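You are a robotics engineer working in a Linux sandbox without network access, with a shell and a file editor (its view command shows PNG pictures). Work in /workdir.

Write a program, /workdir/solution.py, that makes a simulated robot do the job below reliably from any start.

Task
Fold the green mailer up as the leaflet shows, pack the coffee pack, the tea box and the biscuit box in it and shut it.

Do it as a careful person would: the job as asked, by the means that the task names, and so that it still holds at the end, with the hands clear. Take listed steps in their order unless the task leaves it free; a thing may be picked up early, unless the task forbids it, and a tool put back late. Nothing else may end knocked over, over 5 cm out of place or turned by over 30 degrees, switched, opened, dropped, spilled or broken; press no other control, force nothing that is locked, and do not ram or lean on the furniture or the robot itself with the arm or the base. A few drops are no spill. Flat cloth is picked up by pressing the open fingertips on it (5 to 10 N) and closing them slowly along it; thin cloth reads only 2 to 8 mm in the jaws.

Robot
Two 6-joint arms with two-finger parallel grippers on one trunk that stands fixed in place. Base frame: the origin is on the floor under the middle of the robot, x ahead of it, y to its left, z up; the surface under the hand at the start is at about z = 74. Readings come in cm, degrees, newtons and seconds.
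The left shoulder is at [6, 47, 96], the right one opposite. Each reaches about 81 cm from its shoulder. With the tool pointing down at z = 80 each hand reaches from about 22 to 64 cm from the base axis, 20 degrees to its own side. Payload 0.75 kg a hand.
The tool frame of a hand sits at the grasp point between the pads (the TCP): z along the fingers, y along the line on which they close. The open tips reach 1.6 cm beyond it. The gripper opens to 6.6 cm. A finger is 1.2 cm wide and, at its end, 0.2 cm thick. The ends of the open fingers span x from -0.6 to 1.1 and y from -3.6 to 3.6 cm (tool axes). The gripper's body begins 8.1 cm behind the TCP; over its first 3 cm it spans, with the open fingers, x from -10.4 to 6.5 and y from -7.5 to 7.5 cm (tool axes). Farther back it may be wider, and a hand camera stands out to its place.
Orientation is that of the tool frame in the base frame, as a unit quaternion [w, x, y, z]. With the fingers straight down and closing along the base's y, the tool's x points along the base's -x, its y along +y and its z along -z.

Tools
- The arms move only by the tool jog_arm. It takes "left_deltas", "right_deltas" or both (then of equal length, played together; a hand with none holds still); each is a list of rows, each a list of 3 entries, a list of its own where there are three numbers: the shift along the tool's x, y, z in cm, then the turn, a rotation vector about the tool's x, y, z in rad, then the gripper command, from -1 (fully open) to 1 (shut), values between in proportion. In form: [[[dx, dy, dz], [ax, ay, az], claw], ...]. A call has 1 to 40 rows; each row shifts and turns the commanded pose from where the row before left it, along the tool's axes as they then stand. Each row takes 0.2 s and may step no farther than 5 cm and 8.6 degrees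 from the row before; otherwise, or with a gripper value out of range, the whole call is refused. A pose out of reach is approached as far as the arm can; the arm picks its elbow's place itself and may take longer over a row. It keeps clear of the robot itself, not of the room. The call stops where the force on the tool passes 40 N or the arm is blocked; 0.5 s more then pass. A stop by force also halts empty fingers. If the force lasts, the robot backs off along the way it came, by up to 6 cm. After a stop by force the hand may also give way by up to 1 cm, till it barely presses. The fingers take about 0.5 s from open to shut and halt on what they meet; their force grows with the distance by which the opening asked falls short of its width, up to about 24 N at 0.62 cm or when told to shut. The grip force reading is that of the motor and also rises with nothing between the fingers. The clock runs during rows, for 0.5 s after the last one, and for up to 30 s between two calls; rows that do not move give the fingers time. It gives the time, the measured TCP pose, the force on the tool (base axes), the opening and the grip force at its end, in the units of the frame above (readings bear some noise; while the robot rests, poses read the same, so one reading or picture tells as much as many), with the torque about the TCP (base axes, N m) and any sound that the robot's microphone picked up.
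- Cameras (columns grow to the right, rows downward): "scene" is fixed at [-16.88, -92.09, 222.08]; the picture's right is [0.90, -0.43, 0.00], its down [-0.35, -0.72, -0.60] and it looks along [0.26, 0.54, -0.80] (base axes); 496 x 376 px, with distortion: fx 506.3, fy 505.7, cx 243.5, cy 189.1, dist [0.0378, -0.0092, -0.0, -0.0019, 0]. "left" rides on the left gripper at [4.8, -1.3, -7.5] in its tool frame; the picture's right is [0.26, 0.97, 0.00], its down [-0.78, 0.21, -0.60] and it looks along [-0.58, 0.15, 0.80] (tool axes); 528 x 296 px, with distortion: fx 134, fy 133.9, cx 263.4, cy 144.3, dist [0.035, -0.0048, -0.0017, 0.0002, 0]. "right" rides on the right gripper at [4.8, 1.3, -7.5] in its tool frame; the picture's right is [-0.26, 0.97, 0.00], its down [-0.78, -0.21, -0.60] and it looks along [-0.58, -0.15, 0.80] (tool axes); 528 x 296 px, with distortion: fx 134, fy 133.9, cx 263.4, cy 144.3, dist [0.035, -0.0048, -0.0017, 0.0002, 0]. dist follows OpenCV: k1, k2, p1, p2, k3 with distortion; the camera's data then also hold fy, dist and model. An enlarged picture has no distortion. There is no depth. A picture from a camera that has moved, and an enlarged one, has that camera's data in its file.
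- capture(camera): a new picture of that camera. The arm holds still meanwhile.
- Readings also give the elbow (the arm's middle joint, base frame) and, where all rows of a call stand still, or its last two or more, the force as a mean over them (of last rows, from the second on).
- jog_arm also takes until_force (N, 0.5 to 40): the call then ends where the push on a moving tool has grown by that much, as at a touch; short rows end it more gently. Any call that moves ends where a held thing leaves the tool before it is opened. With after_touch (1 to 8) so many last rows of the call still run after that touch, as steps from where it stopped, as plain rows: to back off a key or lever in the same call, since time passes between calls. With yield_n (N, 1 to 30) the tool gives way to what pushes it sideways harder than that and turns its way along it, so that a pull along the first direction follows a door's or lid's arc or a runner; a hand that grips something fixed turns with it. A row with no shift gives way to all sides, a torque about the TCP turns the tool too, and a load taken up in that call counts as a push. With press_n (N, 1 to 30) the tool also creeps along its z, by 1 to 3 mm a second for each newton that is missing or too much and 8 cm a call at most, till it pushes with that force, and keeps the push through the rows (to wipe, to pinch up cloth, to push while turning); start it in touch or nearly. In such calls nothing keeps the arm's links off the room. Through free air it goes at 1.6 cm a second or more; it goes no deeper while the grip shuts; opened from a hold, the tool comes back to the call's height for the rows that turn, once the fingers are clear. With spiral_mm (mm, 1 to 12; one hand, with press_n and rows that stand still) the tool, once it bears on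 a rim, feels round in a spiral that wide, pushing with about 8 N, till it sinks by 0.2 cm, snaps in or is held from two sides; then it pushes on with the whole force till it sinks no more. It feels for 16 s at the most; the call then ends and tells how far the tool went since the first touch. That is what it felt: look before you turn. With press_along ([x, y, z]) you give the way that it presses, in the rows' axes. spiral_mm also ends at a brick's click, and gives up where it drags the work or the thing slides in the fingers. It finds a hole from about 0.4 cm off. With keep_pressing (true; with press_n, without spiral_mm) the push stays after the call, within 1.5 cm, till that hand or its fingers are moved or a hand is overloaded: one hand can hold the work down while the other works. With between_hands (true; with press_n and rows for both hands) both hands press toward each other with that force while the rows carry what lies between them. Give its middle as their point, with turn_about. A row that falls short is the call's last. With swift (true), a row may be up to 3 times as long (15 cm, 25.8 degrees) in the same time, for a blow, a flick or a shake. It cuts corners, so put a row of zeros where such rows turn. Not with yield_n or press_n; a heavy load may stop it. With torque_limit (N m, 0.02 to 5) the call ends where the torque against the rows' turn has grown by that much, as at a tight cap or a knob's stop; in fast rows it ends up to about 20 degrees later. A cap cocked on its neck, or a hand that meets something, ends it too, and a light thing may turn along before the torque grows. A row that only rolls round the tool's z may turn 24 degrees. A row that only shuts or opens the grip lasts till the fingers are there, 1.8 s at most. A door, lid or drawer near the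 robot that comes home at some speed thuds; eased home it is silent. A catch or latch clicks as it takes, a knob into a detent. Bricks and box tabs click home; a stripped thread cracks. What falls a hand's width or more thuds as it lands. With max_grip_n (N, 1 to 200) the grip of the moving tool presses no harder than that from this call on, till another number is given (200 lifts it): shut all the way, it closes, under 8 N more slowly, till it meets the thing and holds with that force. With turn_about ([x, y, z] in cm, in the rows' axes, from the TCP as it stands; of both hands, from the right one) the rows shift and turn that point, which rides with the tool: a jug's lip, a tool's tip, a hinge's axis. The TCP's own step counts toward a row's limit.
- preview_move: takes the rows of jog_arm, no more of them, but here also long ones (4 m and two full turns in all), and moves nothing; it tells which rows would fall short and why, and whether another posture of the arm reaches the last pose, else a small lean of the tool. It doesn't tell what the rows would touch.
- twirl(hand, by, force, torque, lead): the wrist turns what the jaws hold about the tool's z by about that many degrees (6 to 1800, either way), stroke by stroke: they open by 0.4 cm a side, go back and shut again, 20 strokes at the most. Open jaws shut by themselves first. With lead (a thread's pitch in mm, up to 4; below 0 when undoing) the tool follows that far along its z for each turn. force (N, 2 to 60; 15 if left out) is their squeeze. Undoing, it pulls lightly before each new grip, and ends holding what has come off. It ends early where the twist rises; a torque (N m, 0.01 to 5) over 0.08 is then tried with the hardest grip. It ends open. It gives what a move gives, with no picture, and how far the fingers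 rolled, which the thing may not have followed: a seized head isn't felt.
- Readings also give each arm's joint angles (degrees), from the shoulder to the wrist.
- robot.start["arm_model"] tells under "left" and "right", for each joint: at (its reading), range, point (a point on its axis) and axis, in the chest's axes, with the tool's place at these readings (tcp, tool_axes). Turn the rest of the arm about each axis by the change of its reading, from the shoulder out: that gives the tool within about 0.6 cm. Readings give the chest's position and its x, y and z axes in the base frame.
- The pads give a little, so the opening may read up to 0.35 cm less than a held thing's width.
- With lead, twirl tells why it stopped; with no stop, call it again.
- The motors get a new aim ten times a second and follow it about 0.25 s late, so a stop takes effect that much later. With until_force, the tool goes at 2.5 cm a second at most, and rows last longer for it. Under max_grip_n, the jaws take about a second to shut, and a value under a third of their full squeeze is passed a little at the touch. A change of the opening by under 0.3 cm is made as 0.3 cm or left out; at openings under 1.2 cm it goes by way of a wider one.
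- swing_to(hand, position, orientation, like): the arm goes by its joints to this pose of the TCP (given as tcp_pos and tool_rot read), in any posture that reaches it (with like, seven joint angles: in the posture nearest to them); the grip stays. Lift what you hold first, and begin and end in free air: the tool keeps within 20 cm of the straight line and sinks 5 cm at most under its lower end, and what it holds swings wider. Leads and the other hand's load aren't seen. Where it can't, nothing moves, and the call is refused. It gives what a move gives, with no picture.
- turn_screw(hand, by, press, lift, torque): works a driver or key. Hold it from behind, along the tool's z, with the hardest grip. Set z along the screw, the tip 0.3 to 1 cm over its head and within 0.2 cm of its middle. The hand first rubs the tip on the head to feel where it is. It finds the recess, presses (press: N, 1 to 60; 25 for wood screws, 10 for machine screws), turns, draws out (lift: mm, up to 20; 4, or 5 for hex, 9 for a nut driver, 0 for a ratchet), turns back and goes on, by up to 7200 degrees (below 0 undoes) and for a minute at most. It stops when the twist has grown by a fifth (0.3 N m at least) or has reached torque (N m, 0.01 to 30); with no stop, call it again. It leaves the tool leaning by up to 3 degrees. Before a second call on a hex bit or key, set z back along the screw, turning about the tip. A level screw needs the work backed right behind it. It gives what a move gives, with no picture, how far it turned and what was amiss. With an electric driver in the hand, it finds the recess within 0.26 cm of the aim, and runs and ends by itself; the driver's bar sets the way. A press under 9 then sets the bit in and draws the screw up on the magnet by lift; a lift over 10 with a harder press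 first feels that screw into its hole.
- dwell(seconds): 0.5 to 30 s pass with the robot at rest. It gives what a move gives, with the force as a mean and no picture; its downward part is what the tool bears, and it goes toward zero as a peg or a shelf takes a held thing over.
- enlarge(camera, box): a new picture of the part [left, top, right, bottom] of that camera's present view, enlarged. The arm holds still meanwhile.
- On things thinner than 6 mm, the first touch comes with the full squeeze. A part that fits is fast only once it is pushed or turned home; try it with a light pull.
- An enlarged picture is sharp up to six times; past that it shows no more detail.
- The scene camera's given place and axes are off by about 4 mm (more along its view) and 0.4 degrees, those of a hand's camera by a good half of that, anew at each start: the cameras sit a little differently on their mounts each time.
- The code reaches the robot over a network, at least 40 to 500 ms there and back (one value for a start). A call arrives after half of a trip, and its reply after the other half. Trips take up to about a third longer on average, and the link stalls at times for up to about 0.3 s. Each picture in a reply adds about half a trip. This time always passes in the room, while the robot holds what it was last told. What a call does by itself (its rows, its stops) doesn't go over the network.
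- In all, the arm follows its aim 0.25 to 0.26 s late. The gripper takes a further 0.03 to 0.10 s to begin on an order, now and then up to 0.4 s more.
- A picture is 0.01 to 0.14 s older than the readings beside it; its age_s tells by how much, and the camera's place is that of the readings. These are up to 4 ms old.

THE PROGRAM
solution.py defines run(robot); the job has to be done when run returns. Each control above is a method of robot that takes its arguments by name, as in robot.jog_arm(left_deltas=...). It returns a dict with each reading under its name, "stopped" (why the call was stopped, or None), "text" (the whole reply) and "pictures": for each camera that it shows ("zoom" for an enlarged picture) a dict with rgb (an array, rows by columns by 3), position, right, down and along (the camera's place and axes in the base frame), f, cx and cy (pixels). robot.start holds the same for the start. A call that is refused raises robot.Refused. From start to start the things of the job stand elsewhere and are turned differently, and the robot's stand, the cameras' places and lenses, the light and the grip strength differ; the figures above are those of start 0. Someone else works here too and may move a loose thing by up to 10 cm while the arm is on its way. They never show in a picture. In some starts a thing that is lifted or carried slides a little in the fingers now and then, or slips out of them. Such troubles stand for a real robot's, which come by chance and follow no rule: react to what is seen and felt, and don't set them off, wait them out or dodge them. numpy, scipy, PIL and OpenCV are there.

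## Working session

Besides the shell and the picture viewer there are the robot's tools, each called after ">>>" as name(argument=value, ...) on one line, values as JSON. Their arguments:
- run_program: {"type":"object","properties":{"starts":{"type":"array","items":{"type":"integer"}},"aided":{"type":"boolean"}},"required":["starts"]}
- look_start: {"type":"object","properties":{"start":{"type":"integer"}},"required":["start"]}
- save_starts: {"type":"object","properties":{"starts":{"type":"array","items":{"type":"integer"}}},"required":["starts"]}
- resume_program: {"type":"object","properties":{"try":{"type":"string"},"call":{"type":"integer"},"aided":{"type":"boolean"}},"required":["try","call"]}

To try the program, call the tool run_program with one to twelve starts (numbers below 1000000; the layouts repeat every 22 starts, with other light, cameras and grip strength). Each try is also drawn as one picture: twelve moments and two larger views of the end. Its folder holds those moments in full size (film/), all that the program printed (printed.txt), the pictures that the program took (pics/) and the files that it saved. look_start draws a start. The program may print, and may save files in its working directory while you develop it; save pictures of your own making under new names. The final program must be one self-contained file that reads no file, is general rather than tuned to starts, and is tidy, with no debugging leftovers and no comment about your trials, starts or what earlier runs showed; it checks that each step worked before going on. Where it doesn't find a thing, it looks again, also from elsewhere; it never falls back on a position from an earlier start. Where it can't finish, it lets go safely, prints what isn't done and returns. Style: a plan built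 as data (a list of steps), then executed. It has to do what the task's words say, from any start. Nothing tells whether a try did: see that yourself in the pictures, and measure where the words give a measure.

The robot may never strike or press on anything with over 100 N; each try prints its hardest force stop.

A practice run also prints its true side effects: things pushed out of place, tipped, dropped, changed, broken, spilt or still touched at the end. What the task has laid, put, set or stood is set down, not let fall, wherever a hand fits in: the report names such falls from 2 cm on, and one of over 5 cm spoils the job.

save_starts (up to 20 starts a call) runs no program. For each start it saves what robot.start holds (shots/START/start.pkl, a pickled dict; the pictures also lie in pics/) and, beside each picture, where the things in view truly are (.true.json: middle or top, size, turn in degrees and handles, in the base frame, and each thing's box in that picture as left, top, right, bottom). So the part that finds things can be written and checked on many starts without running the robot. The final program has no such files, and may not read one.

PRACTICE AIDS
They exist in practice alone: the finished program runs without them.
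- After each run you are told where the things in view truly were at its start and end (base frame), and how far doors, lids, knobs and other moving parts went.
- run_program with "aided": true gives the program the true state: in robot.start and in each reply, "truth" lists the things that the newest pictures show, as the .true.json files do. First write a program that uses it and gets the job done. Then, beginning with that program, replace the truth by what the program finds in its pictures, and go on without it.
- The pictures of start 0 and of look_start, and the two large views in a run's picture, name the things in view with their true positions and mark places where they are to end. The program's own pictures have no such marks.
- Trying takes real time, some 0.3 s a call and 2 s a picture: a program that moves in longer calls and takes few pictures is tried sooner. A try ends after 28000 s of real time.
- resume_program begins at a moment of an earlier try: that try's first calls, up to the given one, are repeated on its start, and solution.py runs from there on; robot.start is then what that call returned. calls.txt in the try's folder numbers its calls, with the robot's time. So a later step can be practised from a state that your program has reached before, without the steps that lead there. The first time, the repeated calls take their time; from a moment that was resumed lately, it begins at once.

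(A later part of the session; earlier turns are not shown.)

```bash
cd /workdir && cat src/f_pack.py
```

```text
# ---------------------------------------------------------------- the goods

PICKING_AXES = [tilt(*by) for by in product((0, 15, -15, 30, -30), (0, 10, -10, 15, -15, 20, -20))]
DRAGGING_AXES = [tilt(*by) for by in product((0, 15, -15, 30, -30), (0, 15, -15), (0, 180, 90, -90))]
PACKING_AXES = tilt(-14, 0, 180)
PACKED_U = 0.6  # leaves room for the flap behind the front wall
PACKED_EDGE = 8.5  # leaves room for the wings along the side walls


def own_hand(thing):
    return 'left' if thing.place[1] > 0 else 'right'


class Packer(Folder):
    """Picks the goods up and sets them down."""

    def room_at(self, hand, pose):
        """How much room a hand has at a pose low over the table, counted up to what is enough."""
        arm = self.rig.arms[hand]
        if not (arm.has_play(pose) and arm.has_play(shifted(pose, 8 * Z))):
            return -np.inf
        body = arm_points(arm, self.rig.solve(hand, pose), pose.grip)
        return min(room_distance(body[body[:, 2] > TABLE + 4]).min(), 1.5)

    def grasp_for(self, name, depth, orientations):
        """The tool axes, in the good's frame, that take it most squarely; None if the hand has no room there."""
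        good = self.goods[name]
        hand, choices = own_hand(good), []
        for axes, way in product(orientations, (good, good.at(good.place + (0, 0, 180)))):
            pose = way.grasp(axes, depth)
            if (room := self.room_at(hand, pose)) > 1:
                roll = self.rig.solve(hand, pose)[5]
                choices.append((room - np.abs(axes[:2, 2]) @ (0.5, 2.5) - abs(roll + 20) / 2000, way, axes))
        _, self.goods[name], axes = max(choices, key=lambda choice: choice[0], default=(0, good, None))
        return axes

    def drag(self, name):
        """Strokes one of the goods toward the middle of its side of the table, which it follows a little."""
        def at(axes, along, over=0, down=0):
            tip = good.point(0, 0, good.size[2] + over) + along * way
            return Pose(tip - axes @ fingertip(), axes, SHUT, -down * Z)

        good = self.goods[name]
        hand = own_hand(good)
        way = unit(vec(42, 36 * SIDE[hand], TABLE) - good.origin)
        axes = max(DRAGGING_AXES, key=lambda axes: min(self.room_at(hand, at(axes, along)) for along in (-1, 3)))
        self.park(OTHER[hand])
        self.travel(hand, at(axes, -1, 6))
        self.rig.move({hand: [at(axes, -1, 1), at(axes, -1), at(axes, -1, down=4)]}, step=1.5, rest=1)
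        self.rig.move({hand: [at(axes, 3, down=4), at(axes, 3, 2)]}, step=0.5)
        self.inspect(hand, name, at(axes, 3, 8)._replace(grip=OPEN))

    def hover(self, name, depth, orientations):
        """Brings an open hand over one of the goods, and follows it if it is moved; gives the hand and its axes."""
        def over(height):
            axes = self.grasp_for(name, depth, orientations)
            if axes is None:
                raise Trouble(f'the hand has no room at the {name}')
            return shifted(self.goods[name].grasp(axes, depth), height * Z)

        earlier = np.inf
        for _ in range(5):
            hand = own_hand(self.goods[name])
            self.park(OTHER[hand])
            if self.inspect(hand, name, over(9)) and hand == own_hand(self.goods[name]):
                pose, good = over(8 if self.goods[name].base else 5), self.goods[name]
                self.travel(hand, pose)
                latest = self.recognise(name, [self.picture(hand)], good.place) or good
                if np.linalg.norm(latest.origin - good.origin) < 2 or np.linalg.norm(earlier - good.origin) < 1:
                    return hand, good.R.T @ pose.R
                self.goods[name], earlier = latest, good.origin
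        raise Trouble(f'the hand cannot get over the {name}')

    def pick(self, name, depth, orientations):
        """Takes one of the goods by its long sides; gives the hand, and a function for its pose at a place."""
        def at(place, base, grip=SHUT):
            return good.at(place, base).grasp(axes, depth, grip)

        hand, axes = self.hover(name, depth, orientations)
        rig, good = self.rig, self.goods[name]
        rig.move({hand: at(good.place, good.base, OPEN)}, step=1, rest=1)
        if rig.pose(hand).p[2] - rig.target(hand).p[2] > 0.5 * depth:
            self.lift_off(hand)
            raise Trouble(f'a finger has come down on the {name}')
        grasp = at(good.place, good.base)
        rig.move({hand: grasp}, rest=9, max_grip_n=20)
        if abs(rig.gap(hand) - good.size[1]) > 0.7:
            raise Trouble(f'the {name} is not in the jaws')
        self.load[hand] = name, (good.corners() - grasp.p) @ grasp.R
        rig.move({hand: at(good.place, 8.3 if good.base else 1.5)}, step=1.5, carrying=True)
        return hand, at

    def set_down(self, hand, at, place, base, play):
        """Lowers the good that a hand carries, opens by play and rises."""
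        rig, good = self.rig, self.goods[self.load[hand][0]]
        if rig.gap(hand) < good.size[1] - 0.7:
            raise Trouble(f'the {good.name} has slipped out')
        rig.move({hand: at(place, base + 1.3)}, step=1.2, rest=1, carrying=True)
        rig.trim(hand, carrying=True)
        rig.move({hand: at(place, base - 0.1)}, step=0.7, rest=1, carrying=True)
        grip = grip_for(good.size[1] + play)
        rig.move({hand: at(place, base - 0.1, grip)}, rest=3, max_grip_n=200)
        del self.load[hand]
        self.goods[good.name] = good.at(place, base)
        rig.move({hand: [at(place, base + 3, grip), at(place, base + 11, grip)]}, step=1.5, rest=1)
        self.inspect(hand, good.name, at(place, base + 11, OPEN))

    def is_aside(self, name):
        corners = self.goods[name].corners()
        return np.abs(corners[:, 1]).min() > 34.5 and corners[:, 0].min() > 23

    def free_spots(self, good, hand):
        """Places at a hand's side of the table, the nearest one that the other goods leave free first."""
        others = [other for other in self.goods.values() if other.name != good.name]

        def cost(place):
            corners = good.at(place).corners()
            room = min(other.distance(np.linspace(corners, corners[::-1], 5).reshape(-1, 3)).min() for other in others)
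            turned = abs((place[2] - good.place[2] + 180) % 360 - 180)
            return np.hypot(*(place - good.place)[:2]) + 20 * max(4 - room, 0) + turned / 100

        return sorted(np.array(list(product(range(30, 54, 2), (39, 43, 48), (0, 180)))) * (1, SIDE[hand], 1), key=cost)

    def set_aside(self, name):
        """Moves one of the goods out of the room that the folding takes."""
        if self.grasp_for(name, 1.9, PICKING_AXES) is None and not self.goods[name].base:
            self.drag(name)
        hand, at = self.pick(name, 1.9, PICKING_AXES)
        place = min(self.free_spots(self.goods[name], hand), key=lambda p: not self.rig.arms[hand].has_play(at(p, 0)))
        self.travel(hand, at(place, 1.5))
        self.set_down(hand, at, place, 0, 1.4)

    def packed_corners(self, name):
        return self.box.local(self.goods[name].corners())

    def is_packed(self, name):
        return bool(self.goods[name].base) and (np.abs(self.packed_corners(name))[:, :2] < (6.2, 9.7)).all()

    def pack(self, name, depth, v=None):
        """Sets one of the goods into the box, at v or else between the others."""
        def in_base(across):
            return np.r_[self.box.point(PACKED_U, across, 0)[:2], self.box.place[2]]

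        if v is None:
            edges = [self.packed_corners(other)[:, 1] for other in self.goods if other != name]
            v = np.mean([edge[np.abs(edge).argmin()] for edge in edges])
        if self.grasp_for(name, depth, [PACKING_AXES]) is None:
            self.set_aside(name)
        hand, at = self.pick(name, depth, [PACKING_AXES])
        if not self.goods[name].base:
            beside = in_base(19 * SIDE[hand])
            self.travel(hand, at(beside, 1.5))
            self.rig.move({hand: at(beside, 8.3)}, carrying=True)
        self.rig.move({hand: at(in_base(v), 8.3)}, rest=1, carrying=True)
        self.set_down(hand, at, in_base(v), CARD, 0.35)
        if all(good.base for good in self.goods.values()):
            self.check_packed(hand)

    def outer_edge(self, name):
        return np.abs(self.packed_corners(name)[:, 1]).max()

    def shove(self, name):
        """Pushes a packed good up to its side wall, with the hand from across the box."""
        u, v, _ = self.box.local(self.goods[name].origin)
        side, half = np.sign(v), self.goods[name].size[1] / 2
        hand, end = 'right' if side > 0 else 'left', PACKED_EDGE - half

        def at(middle, w):
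            return self.box.pose((u, side * (middle - half - 0.6), w), mirrored(hand, tilt(-6, 10, 90)), grip_for(3.5))

        self.park(OTHER[hand])
        self.approach(hand, at(abs(v) - 1.2, 13))
        self.rig.move({hand: at(abs(v) - 1.2, 1.4)}, step=2)
        self.rig.move({hand: at(end, 1.4)}, step=0.5, rest=1)
        self.rig.move({hand: [at(end - 1, 1.4), at(end - 1, 13)]}, rest=1)
        self.inspect(hand, name, at(end - 1, 13)._replace(grip=OPEN))

    def check_packed(self, hand):
        """Looks where all the goods lie in the box."""
        self.park(OTHER[hand])
        self.travel(hand, self.box.pose((PACKED_U, 0, 13), PACKING_AXES, OPEN))
        views = [self.picture(hand)]
        for name, good in self.goods.items():
            self.goods[name] = self.recognise(name, views, good.place) or good

    def draw_in(self, name):
        """Draws a packed good away from its side wall, with a fingertip on its top."""
        u, v, _ = self.box.local(self.goods[name].origin)
        hand, end = 'left' if v > 0 else 'right', v - np.sign(v) * (self.outer_edge(name) - PACKED_EDGE + 0.3)

        def at(v, over=0, down=0):
            return self.box.pose((u, v, CARD + self.goods[name].size[2] + over), PACKING_AXES, push=(0, 0, -down))

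        self.park(OTHER[hand])
        self.approach(hand, at(v, 9))
        self.rig.move({hand: [at(v, 1), at(v), at(v, down=5)]}, step=1.5, rest=1)
        self.rig.move({hand: at(end, down=5)}, step=0.3, rest=1)
        self.rig.move({hand: [at(end), at(end, 9)]}, step=1.5)
        self.look()
        self.check_packed(hand)


# ---------------------------------------------------------------- shutting the box

class Job(Packer):
    """Shuts the packed box, and gets the hands free when something has gone wrong."""

    def crease_flap(self):
        """Slides the open jaws over the flap from its side and bends it."""
        self.clamp('right')
        rig, lid, start = self.rig, self.box.folds['lid'], self.box.folds['flap']

        def at(angle, gap=0.7, v=7):
            box = self.box.but({'lid': lid + angle / 15, 'flap': angle})
            return box.pose(box.spot('flap', 27.42, v), box.axes('flap') @ lean(90, 90, -90), grip_for(gap))

        self.travel('left', at(start, 6.6, 19))
        rig.move({'left': at(start, 6.6)}, step=2, rest=1)
        for gap in (1.3, 0.7):
            rig.move({'left': at(start, gap)}, rest=3)
        rig.move({'left': [*map(at, span(start, 120, 17))]}, rest=1)
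        rig.wait(3)
        rig.move({'left': [*map(at, span(120, 55, 17))]})
        rig.move({'left': at(55, 3.3)}, rest=2)
        rig.move({'left': at(55, 3.3, 20)})
        self.unclamp()

    def fold_wings(self, place):
        """Holds the lid by both wings, creases it, and lowers it with the wings folded in.

        On the way the box is slid out to a place where the wrists have room behind the wings."""
        rig, folds = self.rig, self.box.folds

        def at(hand, lid, wing, gap=0, down=0, box=None):
            box, panel = (box or self.box).but({'lid': lid, hand + ' wing': wing}), hand + ' wing'
            axes = box.axes(panel) @ mirrored(hand, lean(49, 90, -90))
            return box.pose(box.spot(panel, 19.95, 12.38 * SIDE[hand]), axes, grip_for(gap), push=(0, 0, -down))

        def found(hand, gap):
            return at(hand, folds['lid'], folds[hand + ' wing'], gap)

        def both(way, down, **pace):
            rig.move({h: [at(h, lid, wing, down=down) for lid, wing in way] for h in HANDS}, rest=1, **pace)

        for hand in HANDS:
            self.approach(hand, backed(found(hand, 6.6), 7), bend=-1)
        for gap in (6.6, 1.3):
            rig.move({h: found(h, gap) for h in HANDS}, step=2, rest=3)
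        rig.move({h: found(h, 0) for h in HANDS}, rest=4, max_grip_n=12)
        start = min(folds['lid'], 8)
        both([(start, np.mean([folds[h + ' wing'] for h in HANDS]) / 2), (start, -5), (0, -5)], 2)
        boxes = self.box.on_the_way(place, 5)
        rig.move({h: [at(h, lid, -5, down=4, box=box) for lid, box in zip((14, 28, 42, 56, 70), boxes)] for h in HANDS},
                 step=2, rest=1)
        self.box = boxes[-1]
        rig.wait(10)
        both([(50, 0), (30, 0), (8, 0)], 2)
        both([(8, wing) for wing in span(0, 92, 16)], 1, turn_step=2.5)
        both([(lid, 92) for lid in span(8, 39, 8)], 2)
        rig.wait(4)
        both([(39, 90)], 0)
        rig.move({h: at(h, 39, 90, 2.2) for h in HANDS}, rest=6, max_grip_n=200)
        out = {h: backed(at(h, 39, 90, 2.2), 5.3) for h in HANDS}
        rig.move(out, step=1, rest=1)
        away = [vec(0, 6, 0), vec(2, 12, 8)]
        rig.move({h: [shifted(out[h], by * (1, SIDE[h], 1)) for by in away] for h in HANDS}, step=2)

    def tuck_flap(self):
        """Leads the flap in behind the front wall, while the right hand backs the box."""
        rig, box = self.rig, self.box
        lid, flap = box.folds['lid'], box.folds['flap']

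        def finger(lid, flap, gap=0.25, down=0):
            point = box.but({'lid': lid, 'flap': flap}).spot('flap', 27.72, -2, -gap)
            axes = turn(Y, -np.interp(lid, [55, 62, 71], [16, 22, 28])) @ lean(90, 14)
            return box.pose(point, axes, grip_for(4.5), -1, (0, 0, -down))

        def backstop(u, w=4.2):
            return box.pose((u, -1.5, w), turn(Y, 20) @ lean(-90, 20, 90), grip_for(5))

        self.approach('right', backstop(10, 16))
        self.travel('left', finger(lid, flap, 7))
        rig.move({'right': [backstop(8.5), backstop(7)]}, step=1.5)
        way = [(lid, flap), (lid + 2, max(flap, 75)), (max(lid + 5, 52), 100), (max(lid + 7, 56), 114)]
        rig.move({'left': [finger(*angles) for angles in way]}, step=1, rest=1)
        lowering = [finger(61, 117, down=1.5), finger(66, 116, down=3), finger(71, 112, down=4.5)]
        rig.move({'left': lowering}, step=0.7, rest=2)
        rig.move({'left': [finger(71, 108, 1), backed(finger(71, 108, 1), 8)]})
        rig.move({'right': [backstop(8.5), backstop(10, 16)]})

    def press_lid(self):
        def at(angle, gap=0.25, force=0):
            return self.box.pose(self.on_lid(angle, 10, 0, -gap), tilt(-10, 12, 180), push=(0, 0, -force))

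        start = self.box.folds['lid']
        self.park('right')
        self.approach('left', at(start - 2, 4))
        self.rig.move({'left': [at(start), *map(at, span(start, 90, 7)), at(90, force=7)]}, step=0.7, rest=2)
        self.rig.wait(15)
        self.rig.move({'left': [at(90), at(90, 8)]}, step=1)

    def let_go(self):
        """Frees each hand that is at work; a good that is still held is first put back on the table."""
        rig = self.rig
        for hand, (name, _) in list(self.load.items()):
            try:
                if rig.gap(hand) > 2:
                    self.put_back(hand, self.goods[name])
            finally:
                del self.load[hand]
        for hand in HANDS:
            if hand != self.holder and self.clearance(hand, rig.joints(hand), rig.grip[hand]) < 3:
                pose = rig.pose(hand)._replace(grip=min(rig.grip[hand], grip_for(rig.gap(hand) + 1.5)))
                rig.move({hand: pose}, rest=3, max_grip_n=200)
                rig.move({hand: [backed(pose, 5), shifted(backed(pose, 8), 3 * Z)]}, step=1.5)

    def put_back(self, hand, good):
        pose, corners = self.rig.pose(hand), self.load[hand][1]
        under = pose.p[2] - (pose.p + corners @ pose.R.T)[:, 2].min()
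        x, y, _ = self.free_spots(good, hand)[0]
        self.rig.move({hand: pose._replace(p=vec(*pose.p[:2], TABLE + under + 8.5))}, carrying=True)
        self.travel(hand, pose._replace(p=vec(x, y, TABLE + under + 4)))
        self.rig.move({hand: pose._replace(p=vec(x, y, TABLE + under))}, step=1.2, rest=1, carrying=True)
        self.goods[good.name] = good.at((x, y, 0), 0)
```

```bash
cd /workdir && cat src/a_core.py src/b_box.py
```

```text
"""Folds a roll-end mailer from its flat blank, packs three goods in it and shuts it.

Lengths are in cm and angles in degrees. The box frame has its origin on the table under the
middle of the mailer's floor: u runs toward the lid, v to the left, w up.
"""
import re
from collections import Counter, namedtuple
from itertools import product

import cv2
import numpy as np
from scipy.ndimage import map_coordinates
from scipy.optimize import least_squares
from scipy.spatial import ConvexHull
from scipy.spatial.distance import cdist
from scipy.spatial.transform import Rotation

TABLE = 74.0
HANDS = ('left', 'right')
SIDE = {'left': 1, 'right': -1}
OTHER = {'left': 'right', 'right': 'left'}
OPEN, SHUT = -1.0, 1.0
X, Y, Z = np.eye(3)


class Trouble(Exception):
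    """A step did not go as planned."""


# ---------------------------------------------------------------- geometry

def vec(*a):
    return np.array(a, float)


def unit(v):
    return np.asarray(v, float) / np.linalg.norm(v)


def cos(deg):
    return np.cos(np.radians(deg))


def sin(deg):
    return np.sin(np.radians(deg))


def turn(axis, deg):
    """Matrix of a turn about an axis."""
    return cv2.Rodrigues(unit(axis) * np.radians(deg))[0]


def turn_by(degs):
    """Matrix of a rotation vector given in degrees."""
    return cv2.Rodrigues(np.radians(np.asarray(degs, float)))[0]


def rotvec(R):
    return Rotation.from_matrix(R).as_rotvec()


def lean(toward, deg, spin=0.0):
    """Fingers down, the wrist leaning by deg toward an azimuth, then rolled by spin.

    With no spin the jaws close level and the hand's camera is on the lower side."""
    d = vec(cos(toward), sin(toward), 0)
    z = -d * sin(deg) - Z * cos(deg)
    x = d * cos(deg) - Z * sin(deg)
    return np.column_stack([x, np.cross(z, x), z]) @ turn(Z, spin)


DOWN = lean(180, 0)


def tilt(toward_u, toward_v, roll=0.0):
    """Fingers down, rolled about the upright, then with the wrist leaning toward u and v.

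    With no roll the jaws close along v and the hand's camera is on the side of -u."""
    return turn_by([-toward_v, toward_u, 0]) @ turn(Z, roll) @ DOWN


def mirrored(hand, R):
    """Tool axes given for the left hand, for either hand."""
    m = np.diag([1.0, SIDE[hand], 1.0])
    return m @ R @ m


# push is the force, in newtons and base axes, that the fingertips are to exert on what they touch.
Pose = namedtuple('Pose', 'p R grip push', defaults=[np.zeros(3)])


def backed(pose, by):
    """The pose drawn back along the fingers."""
    return pose._replace(p=pose.p - by * pose.R[:, 2], push=np.zeros(3))


def shifted(pose, by):
    return pose._replace(p=pose.p + by, push=np.zeros(3))


def jaw_gap(grip):
    return 3.3 * (1 - grip)


def fingertip(grip=SHUT, finger=0):
    return vec(0.2, finger * (jaw_gap(grip) / 2 + 0.1), 1.6)


def grip_for(gap):
    return float(np.clip(1 - gap / 3.3, OPEN, SHUT))


# ---------------------------------------------------------------- arms

class Arm:
    """Kinematics of one arm, with the errors that part its true pose from its readings."""

    UPPER, FORE, HAND, CRANK = 30.59, 30.0, 20.0, 11.31
    LOW = vec(-170, -100, 5, -170, -100, -172)
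    HIGH = vec(170, 68, 172, 170, 122, 172)
    TOOL = np.array([[0, 0, 1.0], [0, 1, 0], [-1, 0, 0]])
    GIVE = vec(0.38, 0.2, 0.2, 0.45, 0.3, 0.8)  # degrees for one N m
    # Spread of the errors: joint zeros, stand's tilt, stand's place, camera's turn, camera's place.
    SPREAD = vec(1, 1.2, 1.2, 3, 2.5, 2.5, .3, .3, .3, .3, .15, .25, .25, .25, .22, .15, .25)

    def __init__(self, name):
        self.name = name
        self.mirror = np.diag([1.0, -SIDE[name], 1.0])
        self.shoulder = vec(6, 47 * SIDE[name], 96)
        self.errors = np.zeros(17)
        self.lag = Lag()

    def links(self, q):
        """Elbow, wrist, tool place and tool axes for joint angles."""
        rise, dip = 90 - q[1] - self.CRANK, q[1] + q[2] - 90
        out = vec(cos(q[0]), sin(q[0]), 0)
        elbow = self.UPPER * (out * cos(rise) + Z * sin(rise))
        wrist = elbow + self.FORE * (out * cos(dip) - Z * sin(dip))
        R = turn(Z, q[0]) @ turn(Y, dip) @ turn(X, q[3]) @ turn(Y, q[4]) @ turn(X, q[5]) @ self.TOOL
        m, s = self.mirror, self.shoulder
        return s + m @ elbow, s + m @ wrist, s + m @ (wrist + self.HAND * R[:, 2]), m @ R @ m

    def read_pose(self, q):
        return self.links(q)[2:]

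    def true_pose(self, q, errors=None):
        e = self.errors if errors is None else errors
        p, R = self.read_pose(q + e[:6])
        tilt = turn_by([e[6], e[7], 0])
        return self.shoulder + tilt @ (p - self.shoulder) + e[8:11], tilt @ R

    def joints_for(self, p, R, near=None, bend=0):
        """The readings at which the tool truly has this pose; None if there are none."""
        e, m = self.errors, self.mirror
        tilt = turn_by([e[6], e[7], 0]).T
        R = m @ tilt @ R @ m
        d = m @ tilt @ (p - e[8:11] - self.shoulder) - self.HAND * R[:, 2]
        reach, far = np.hypot(d[0], d[1]), np.linalg.norm(d)
        if far > self.UPPER + self.FORE - 0.1:
            return None
        swing = np.degrees(np.arctan2(d[1], d[0]))
        rise = np.degrees(np.arctan2(d[2], reach)
                          + np.arccos((self.UPPER ** 2 + far ** 2 - self.FORE ** 2) / (2 * self.UPPER * far)))
        dip = np.degrees(np.arctan2(self.UPPER * sin(rise) - d[2], reach - self.UPPER * cos(rise)))
        M = (turn(Z, swing) @ turn(Y, dip)).T @ R @ self.TOOL.T
        a, b, c = np.degrees([np.arctan2(M[1, 0], -M[2, 0]), np.arccos(np.clip(M[0, 0], -1, 1)),
                              np.arctan2(M[0, 1], M[0, 2])])
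        wrists = [vec(a, b, c), vec(a % 360 - 180, -b, c % 360 - 180)]
        if bend:
            wrist = wrists[bend < 0]
        elif near is None:
            wrist = min(wrists, key=lambda w: abs(w[0]))
        else:
            wrists = [w + 360 * np.round((near[3:] - w) / 360) for w in wrists]
            wrist = min(wrists, key=lambda w: np.abs(w - near[3:]).sum())
        shoulder = 90 - rise - self.CRANK
        q = np.r_[swing, shoulder, dip + 90 - shoulder, wrist] - e[:6]
        return q if (q > self.LOW).all() and (q < self.HIGH).all() else None

    def has_play(self, pose):
        """Whether a pose is reached with every joint well inside its range, and clear of the robot's body."""
        q = self.joints_for(pose.p, pose.R)
        return (q is not None and np.minimum(q - self.LOW, self.HIGH - q).min() > 8
                and body_distance(arm_points(self, q, pose.grip)).min() > 1)

    def strain(self, q, push):
        """How far the joints' aim must lie beyond q for the fingertips to exert a force."""
        if not push.any():
            return np.zeros(6)
        work = [push @ (p + R @ fingertip()) for p, R in map(self.read_pose, [q, *(q + 0.01 * np.eye(6))])]
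        return self.GIVE * (np.array(work[1:]) - work[0]) / np.radians(0.01) / 100

    def load(self, q):
        """Rough share of its full weight that each joint bears."""
        dip = q[1] + q[2] - 90
        hand = self.mirror @ self.links(q)[3][:, 2]
        out, across = vec(cos(q[0]), sin(q[0]), 0), vec(-sin(q[0]), cos(q[0]), 0)
        elbow = 0.75 * cos(dip) + 0.25 * hand @ out
        return vec(0, 0.55 * sin(q[1] + self.CRANK) + 0.5 * elbow, elbow,
                   hand @ across * cos(dip), hand @ out * cos(q[3]), 0)


class Lag:
    """How far each joint comes to rest off its aim, by its load and the way it last went."""

    GUESS = np.array([[0, 0, -.15, 0], [.1, .5, -.5, -.5], [0, 0, -.45, 0],
                      [0, 0, -.2, 0], [0, 0, -.2, 0], [0, 0, -.3, 0]])
    TRUST = vec(0.3, 0.15, 0.5, 0.5)

    def __init__(self):
        self.weight = np.tile(np.diag(self.TRUST), (6, 1, 1))
        self.moment = self.GUESS * self.TRUST
        self.gain = self.GUESS.copy()

    @staticmethod
    def terms(load, way):
        return np.column_stack([np.ones(6), load, way, way * load])

    def expect(self, load, way):
        return (self.terms(load, way) * self.gain).sum(1)

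    def learn(self, load, way, found):
        t = self.terms(load, way)
        self.weight += t[:, :, None] * t[:, None, :]
        self.moment += t * found[:, None]
        self.gain = np.linalg.solve(self.weight, self.moment[:, :, None])[:, :, 0]


class Rig:
    """Moves the hands along true paths, making up for the arms' errors and friction."""

    ROWS = 40

    def __init__(self, robot):
        self.robot = robot
        self.arms = {h: Arm(h) for h in HANDS}
        self.now = robot.start
        self.aim, self.goal, self.push, self.way, self.turned_at, self.bias = {}, {}, {}, {}, {}, {}
        self.grip = {h: OPEN for h in HANDS}
        self.astray = set()
        self.clicks = 0
        for h in HANDS:
            self.adopt(h)

    def call(self, name, **args):
        try:
            reply = getattr(self.robot, name)(**args)
        except self.robot.Refused as refusal:
            raise Trouble(f'{name} was refused: {refusal}') from None
        if 'left_joint angles' in reply:
            self.now = reply
        self.clicks += sum(line.count('click') for line in reply['text'].splitlines() if line.startswith('heard'))
        return reply

    def wait(self, seconds):
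        self.call('dwell', seconds=seconds)

    def joints(self, hand):
        return np.delete(np.array(self.now[hand + '_joint angles'], float), 2)

    def pose(self, hand):
        """Where the tool truly is."""
        return Pose(*self.arms[hand].true_pose(self.joints(hand)), self.grip[hand])

    def tip(self, hand, pose=None):
        pose = pose or self.pose(hand)
        return pose.p + pose.R @ fingertip()

    def target(self, hand):
        """Where the tool was last sent."""
        return Pose(*self.arms[hand].true_pose(self.goal[hand]), self.grip[hand])

    def gap(self, hand):
        return self.now[hand + '_grip_width']

    def adopt(self, hand):
        """Takes the pose that is read, less its sag, as the pose that is commanded."""
        arm, q = self.arms[hand], self.joints(hand)
        self.aim[hand], self.goal[hand] = arm.read_pose(q - 0.8 * arm.lag.expect(arm.load(q), np.zeros(6))), q
        self.push[hand], self.way[hand], self.turned_at[hand], self.bias[hand] = np.zeros(3), np.zeros(6), q, 0
        self.astray.add(hand)

    def swing(self, hand, q):
        """Sends an arm through free air by an absolute command, so that its aim is known exactly."""
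        p, R = self.arms[hand].read_pose(q)
        reply = self.call('swing_to', hand=hand, position=p.tolist(), like=np.insert(q, 2, 0).tolist(),
                          orientation=np.roll(Rotation.from_matrix(R).as_quat(), 1).tolist())
        self.adopt(hand)
        if reply['stopped']:
            raise Trouble(f"the {hand} arm was stopped: {reply['stopped']}")
        self.aim[hand], self.goal[hand] = (p, R), q
        self.astray.discard(hand)

    def solve(self, hand, pose, near=None, bend=0):
        q = self.arms[hand].joints_for(pose.p, pose.R, near, bend)
        if q is None:
            raise Trouble(f'the {hand} hand cannot reach {np.round(pose.p)}')
        return q

    def line(self, hand, q0, end, count):
        """Joint angles at so many even steps of the straight way to a pose."""
        p0, R0 = self.arms[hand].true_pose(q0)
        spin, qs = np.degrees(rotvec(R0.T @ end.R)), [q0]
        for t in np.linspace(0, 1, count + 1)[1:]:
            qs.append(self.solve(hand, Pose(p0 + (end.p - p0) * t, R0 @ turn_by(spin * t), end.grip), qs[-1]))
        return qs

    def rows_for(self, hand, qs, step, turn_step):
        """How many rows a way needs that is given by evenly spaced joint angles."""
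        poses = [self.arms[hand].read_pose(q) for q in qs]
        return (len(qs) - 1) * max(max(np.linalg.norm(p1 - p) / step,
                                       np.degrees(np.linalg.norm(rotvec(R.T @ R1))) / turn_step,
                                       np.abs(q1 - q).max() / 12)
                                   for (p, R), (p1, R1), q, q1 in zip(poses, poses[1:], qs, qs[1:]))

    def move(self, paths, step=3.0, turn_step=6.0, rest=0, **options):
        """Takes each hand through its poses in straight lines, the hands keeping pace."""
        paths = {h: [w] if isinstance(w, Pose) else list(w) for h, w in paths.items()}
        tracks = {h: [(self.goal[h], self.grip[h], self.push[h])] for h in paths}
        for i in range(max(map(len, paths.values()))):
            ends = {h: w[min(i, len(w) - 1)] for h, w in paths.items()}
            count = max(max(self.rows_for(h, self.line(h, tracks[h][-1][0], end, 6), step, turn_step),
                            np.linalg.norm(end.push - tracks[h][-1][2]) / 4, 1) for h, end in ends.items())
            count = int(np.ceil(count - 1e-3))
            for h, end in ends.items():
                q0, _, push0 = tracks[h][-1]
                pushes = np.linspace(push0, end.push, count + 1)
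                tracks[h] += [(q, end.grip, push) for q, push in zip(self.line(h, q0, end, count), pushes)][1:]
        self.play({h: t[1:] + t[-1:] * rest for h, t in tracks.items()}, **options)

    def steer(self, routes, grips, **options):
        """Takes each arm evenly through its sets of joint angles."""
        tracks = {h: [self.goal[h]] for h in routes}
        self.bias.update(dict.fromkeys(routes, 0))
        for i in range(max(map(len, routes.values()))):
            ends = {h: r[min(i, len(r) - 1)] for h, r in routes.items()}
            count = max(self.rows_for(h, np.linspace(tracks[h][-1], q, 13), 3.5, 7.0) for h, q in ends.items())
            for h, q in ends.items():
                tracks[h] += list(np.linspace(tracks[h][-1], q, int(count) + 2)[1:])
        self.play({h: [(q, grips[h], np.zeros(3)) for q in t[1:] + t[-1:]] for h, t in tracks.items()}, **options)

    def row(self, hand, goal, grip, push):
        """The row that takes a hand's joints on to their goal."""
        arm = self.arms[hand]
        q = goal + self.bias[hand] + arm.strain(goal, push)
        went = q - self.turned_at[hand]
        moved = np.abs(went) > 0.1
        self.way[hand] = np.where(moved, np.sign(went), self.way[hand])
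        self.turned_at[hand] = q - np.clip(went, -0.1, 0.1)
        p0, R0 = self.aim[hand]
        p, R = arm.read_pose(q - arm.lag.expect(arm.load(q), self.way[hand]))
        shift, spin = R0.T @ (p - p0), rotvec(R0.T @ R)
        shift *= min(1, 4.95 / (np.linalg.norm(shift) + 1e-9))
        spin *= min(1, np.radians(8.5) / (np.linalg.norm(spin) + 1e-9))
        self.aim[hand] = p0 + R0 @ shift, R0 @ turn_by(np.degrees(spin))
        self.goal[hand], self.grip[hand], self.push[hand] = goal, grip, push
        return [shift.tolist(), spin.tolist(), float(grip)]

    def play(self, tracks, carrying=False, **options):
        """Sends the tracks as rows.

        Card that slips off a fingertip does not end them, and a push that comes out too hard is eased."""
        length, first, stops, ease = len(next(iter(tracks.values()))), 0, 0, 1.0
        while first < length:
            rows = {h + '_deltas': [self.row(h, q, grip, ease * push) for q, grip, push in t[first:first + self.ROWS]]
                    for h, t in tracks.items()}
            reply = self.call('jog_arm', **rows, **options)
            if 'out of reach' in reply['text']:
                self.astray.update(tracks)
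                for h in tracks:
                    if not self.push[h].any():
                        self.adopt(h)
            stopped = reply['stopped']
            if not stopped:
                first += self.ROWS
                continue
            row, stops = re.search(r'row (\d+)', stopped), stops + 1
            first = min(first + (int(row[1]) - 1 if row else 0), length - 1)
            for h in HANDS:
                self.grip[h] = tracks.setdefault(h, [(self.goal[h], self.grip[h], self.push[h])] * length)[first][1]
                self.adopt(h)
            hardest = max(np.linalg.norm(t[first][2]) for h, t in tracks.items() if OTHER[h] + ' hand)' not in stopped)
            if 'force on the tool' in stopped and ease * hardest > 15:
                ease *= 0.7
            elif 'left the tool' not in stopped or carrying or stops > 8:
                raise Trouble(f'an arm was stopped: {stopped}')

    def trim(self, hand, **options):
        """Brings a hand in free air closer to its goal, by a bias that lasts until it is steered elsewhere."""
        for _ in range(3):
            if np.linalg.norm(self.tip(hand) - self.tip(hand, self.target(hand))) > 0.13:
                self.bias[hand] = np.clip(self.bias[hand] + 0.8 * (self.goal[hand] - self.joints(hand)), -1.5, 1.5)
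                self.move({hand: self.target(hand)}, rest=1, **options)

    def learn(self, hand):
        """Notes how far a hand at rest in free air is off its aim."""
        arm, goal = self.arms[hand], self.goal[hand]
        load, way = arm.load(goal), self.way[hand]
        arm.lag.learn(load, way, self.joints(hand) - goal + arm.lag.expect(load, way))


# ---------------------------------------------------------------- the mailer

CARD = 0.3
Panel = namedtuple('Panel', 'parent pivot axis outline')


def blank_panels():
    """The panels of the flat blank, each with the crease on which it hangs."""
    def both(half):
        return np.array(half + [(u, -v) for u, v in half[::-1]])

    notch = [(-12.45 + 1.07 * cos(a), 1.07 * sin(a)) for a in (15, 45, 70, 90)]
    corner = [(27.75 + 2.3 * sin(a), 6.45 + 2.3 * cos(a)) for a in (0, 22, 45, 68, 90)]
    ear = np.array([(6.45, 10.02), (6.47, 15.33), (6.87, 15.7), (10.65, 15.7), (11.95, 13.2), (12.13, 10.02)])
    wing = np.array([(12.65, 9.25), (12.82, 10.08), (13.25, 10.92), (14.02, 11.92), (14.8, 12.58),
                     (16.12, 13.58), (17.7, 14.55), (21.87, 14.55), (23.72, 9.25)])
    outer = np.array([(-6.28, 10.3), (-6.28, 16.65), (6.28, 16.65), (6.28, 10.3)])
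    top = np.array([(-5.85, 16.65), (-5.83, 17.32), (5.83, 17.32), (5.85, 16.65)])
    inner = np.array([(-5.83, 17.32), (-5.58, 23.42), (5.58, 23.42), (5.83, 17.32)])
    panels = {
        'floor': Panel(None, None, None, both([(-6.15, 10.3), (6.15, 10.3)])),
        'front wall': Panel('floor', (-6.15, 0), Y, both(notch + [(-12.45, 10.02), (-6.15, 10.02)])),
        'back wall': Panel('floor', (6.15, 0), -Y, both([(6.15, 10.02), (12.45, 10.02)])),
        'lid': Panel('back wall', (12.45, 0), -Y, both([(12.45, 9.25), (24.42, 9.25)])),
        'flap': Panel('lid', (24.42, 0), -Y, both([(24.42, 8.75)] + corner)),
    }
    for side, s in SIDE.items():
        panels[side + ' front ear'] = Panel('front wall', (0, s * 10.0), s * X, ear * (-1, s))
        panels[side + ' back ear'] = Panel('back wall', (0, s * 10.0), s * X, ear * (1, s))
        panels[side + ' wing'] = Panel('lid', (0, s * 9.18), s * X, wing * (1, s))
        panels[side + ' outer wall'] = Panel('floor', (0, s * 10.32), s * X, outer * (1, s))
        panels[side + ' wall top'] = Panel(side + ' outer wall', (0, s * 16.62), s * X, top * (1, s))
        panels[side + ' inner wall'] = Panel(side + ' wall top', (0, s * 17.32), s * X, inner * (1, s))
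    return panels


PANELS = blank_panels()
FOLDS = [name for name in PANELS if name != 'floor' and 'top' not in name]  # a wall's top bends as its inner wall does
HULLS = {name: ConvexHull(panel.outline).equations for name, panel in PANELS.items()}


class Thing:
    """Something that lies at a place: x, y and the turn of its u axis."""

    def __init__(self, place, height=TABLE):
        self.place = np.array(place, float)
        self.origin, self.R = vec(place[0], place[1], height), turn(Z, place[2])

    def point(self, *uvw):
        return self.origin + self.R @ vec(*uvw)

    def local(self, p):
        return (p - self.origin) @ self.R

    def pose(self, uvw, R, grip=SHUT, finger=0, push=(0, 0, 0)):
        """The tool pose that puts a fingertip at a point; point, axes and push in the thing's frame.

        finger is 1 or -1 for the finger on that side of the tool's y, 0 for the middle."""
        R = self.R @ R
        return Pose(self.point(*uvw) - R @ fingertip(grip, finger), R, grip, self.R @ vec(*push))

    def on_the_way(self, place, count):
        """The thing at so many even steps of its way to a place."""
        return [self.at(p) for p in np.linspace(self.place, place, count + 1)[1:]]


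class Mailer(Thing):
    """Where the mailer lies and how far each of its creases is folded."""

    name, base = 'mailer', 0.0

    def __init__(self, place, folds=None):
        super().__init__(place)
        self.folds = {**dict.fromkeys(FOLDS, 0.0), **(folds or {})}
        self.frames = {'floor': (self.R, self.origin)}
        for name, panel in list(PANELS.items())[1:]:
            R = turn(panel.axis, self.folds[name.replace('wall top', 'inner wall')])
            pivot = vec(*panel.pivot, CARD / 2)
            R0, t0 = self.frames[panel.parent]
            self.frames[name] = R0 @ R, t0 + R0 @ (pivot - R @ pivot)

    def at(self, place):
        return Mailer(place, self.folds)

    def but(self, folds):
        return Mailer(self.place, {**self.folds, **folds})

    def spot(self, panel, u, v, inward=0.0):
        """Where a point of the flat blank has got to, in the box frame."""
        R, t = self.frames[panel]
        return self.local(t + R @ vec(u, v, CARD / 2 + inward))

    def axes(self, panel):
        """How a panel has turned, in the box frame."""
        return self.R.T @ self.frames[panel][0]

    def faces(self):
        return [t + PANELS[name].outline @ R[:, :2].T + R[:, 2] * CARD / 2 for name, (R, t) in self.frames.items()]

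    def distance(self, points):
        """How far each point is from the nearest panel."""
        nearest = np.inf
        for name, (R, t) in self.frames.items():
            p, hull = (points - t) @ R, HULLS[name]
            beside = np.maximum((p[:, :2] @ hull[:, :2].T + hull[:, 2]).max(1), 0)
            nearest = np.minimum(nearest, np.hypot(beside, p[:, 2] - CARD / 2))
        return nearest


SIZES = {'tea box': (8.5, 5.0, 3.0), 'biscuit box': (9.0, 4.8, 2.6), 'coffee pack': (8.8, 5.2, 3.2)}


class Good(Thing):
    """One of the goods, with its length along u; base is the height of its bottom over the table."""

    def __init__(self, name, place, base=0.0, size=None):
        super().__init__(place, TABLE + base)
        self.name, self.base, self.size = name, base, vec(*(SIZES[name] if size is None else size))

    def at(self, place, base=None):
        return Good(self.name, place, self.base if base is None else base, self.size)

    def grasp(self, axes, depth, grip=OPEN):
        """The pose with the fingertips so far below its top, or as far as the lower one has room."""
        return self.pose((0, 0, max(self.size[2] - depth, 0.1 + 3.4 * abs(axes[2, 1]))), axes, grip)

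    def corners(self):
        return self.origin + (np.array(list(product((-0.5, 0.5), (-0.5, 0.5), (0, 1)))) * self.size) @ self.R.T

    def faces(self):
        return [self.corners()]

    def distance(self, points):
        beyond = np.abs(self.local(points) - Z * self.size / 2) - self.size / 2
        return np.linalg.norm(np.maximum(beyond, 0), axis=1)


# ---------------------------------------------------------------- room to move

def hand_points(grip):
    """Points on the hull of a hand, in its tool frame."""
    half = jaw_gap(grip) / 2
    finger = [(0.2, 0.1, 1.6), *product((-1.3, 1.2), (0, 1.3), [-1]), *product((-2.3, 1.6), (0, 2.6), [-3.5]),
              *product((-2.9, 2.6), (0, 2.6), [-6])]
    return np.array([(x, s * (half + y), z) for x, y, z in finger for s in (1, -1)]
                    + list(product((-1.8, 1.8), np.linspace(-7.5, 7.5, 7), (-8.1, -10.3)))
                    + list(product((4, 6.5), (-2.5, 0, 2.5), (-7.3, -9.7)))
                    + list(product((-11.4, -8.5, -5.5), (-2.2, 2.2), (-8.4, -12)))
                    + list(product((-2.6, 2.6), (-2.6, 2.6), (-13, -16, -19, -22))))


def arm_points(arm, q, grip):
    """Points on the hull of a hand and its forearm, in the base frame."""
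    p, R = arm.true_pose(q)
    elbow, wrist = arm.links(q + arm.errors[:6])[:2]
    forearm = np.linspace(wrist, elbow, 8)[:, None] + 3.2 * np.vstack([np.eye(3), -np.eye(3)])
    return np.vstack([p + hand_points(grip) @ R.T, forearm.reshape(-1, 3)])


def body_distance(points):
    """How far each point is from the robot's base plate and from the feet of its arms."""
    x, y, z = points.T
    plate = np.hypot(np.maximum(x - 17.2, 0), np.maximum(z - 84.2, 0)) + np.minimum(np.maximum(x - 17.2, z - 84.2), 0)
    foot = np.linalg.norm([x - 6, np.abs(y) - 47, np.maximum(z - 99, 0)], axis=0) - np.interp(z, (89, 95), (10.8, 7.6))
    return np.minimum(plate, foot)


def room_distance(points):
    """How far each point is from the robot's body, the table, the leaflet and the side wall."""
    x, y, z = points.T
    leaflet = 0.83 * (62 + 0.68 * (z - TABLE) - x)
    return np.minimum.reduce([body_distance(points), z - TABLE, leaflet, 60 - y])
```

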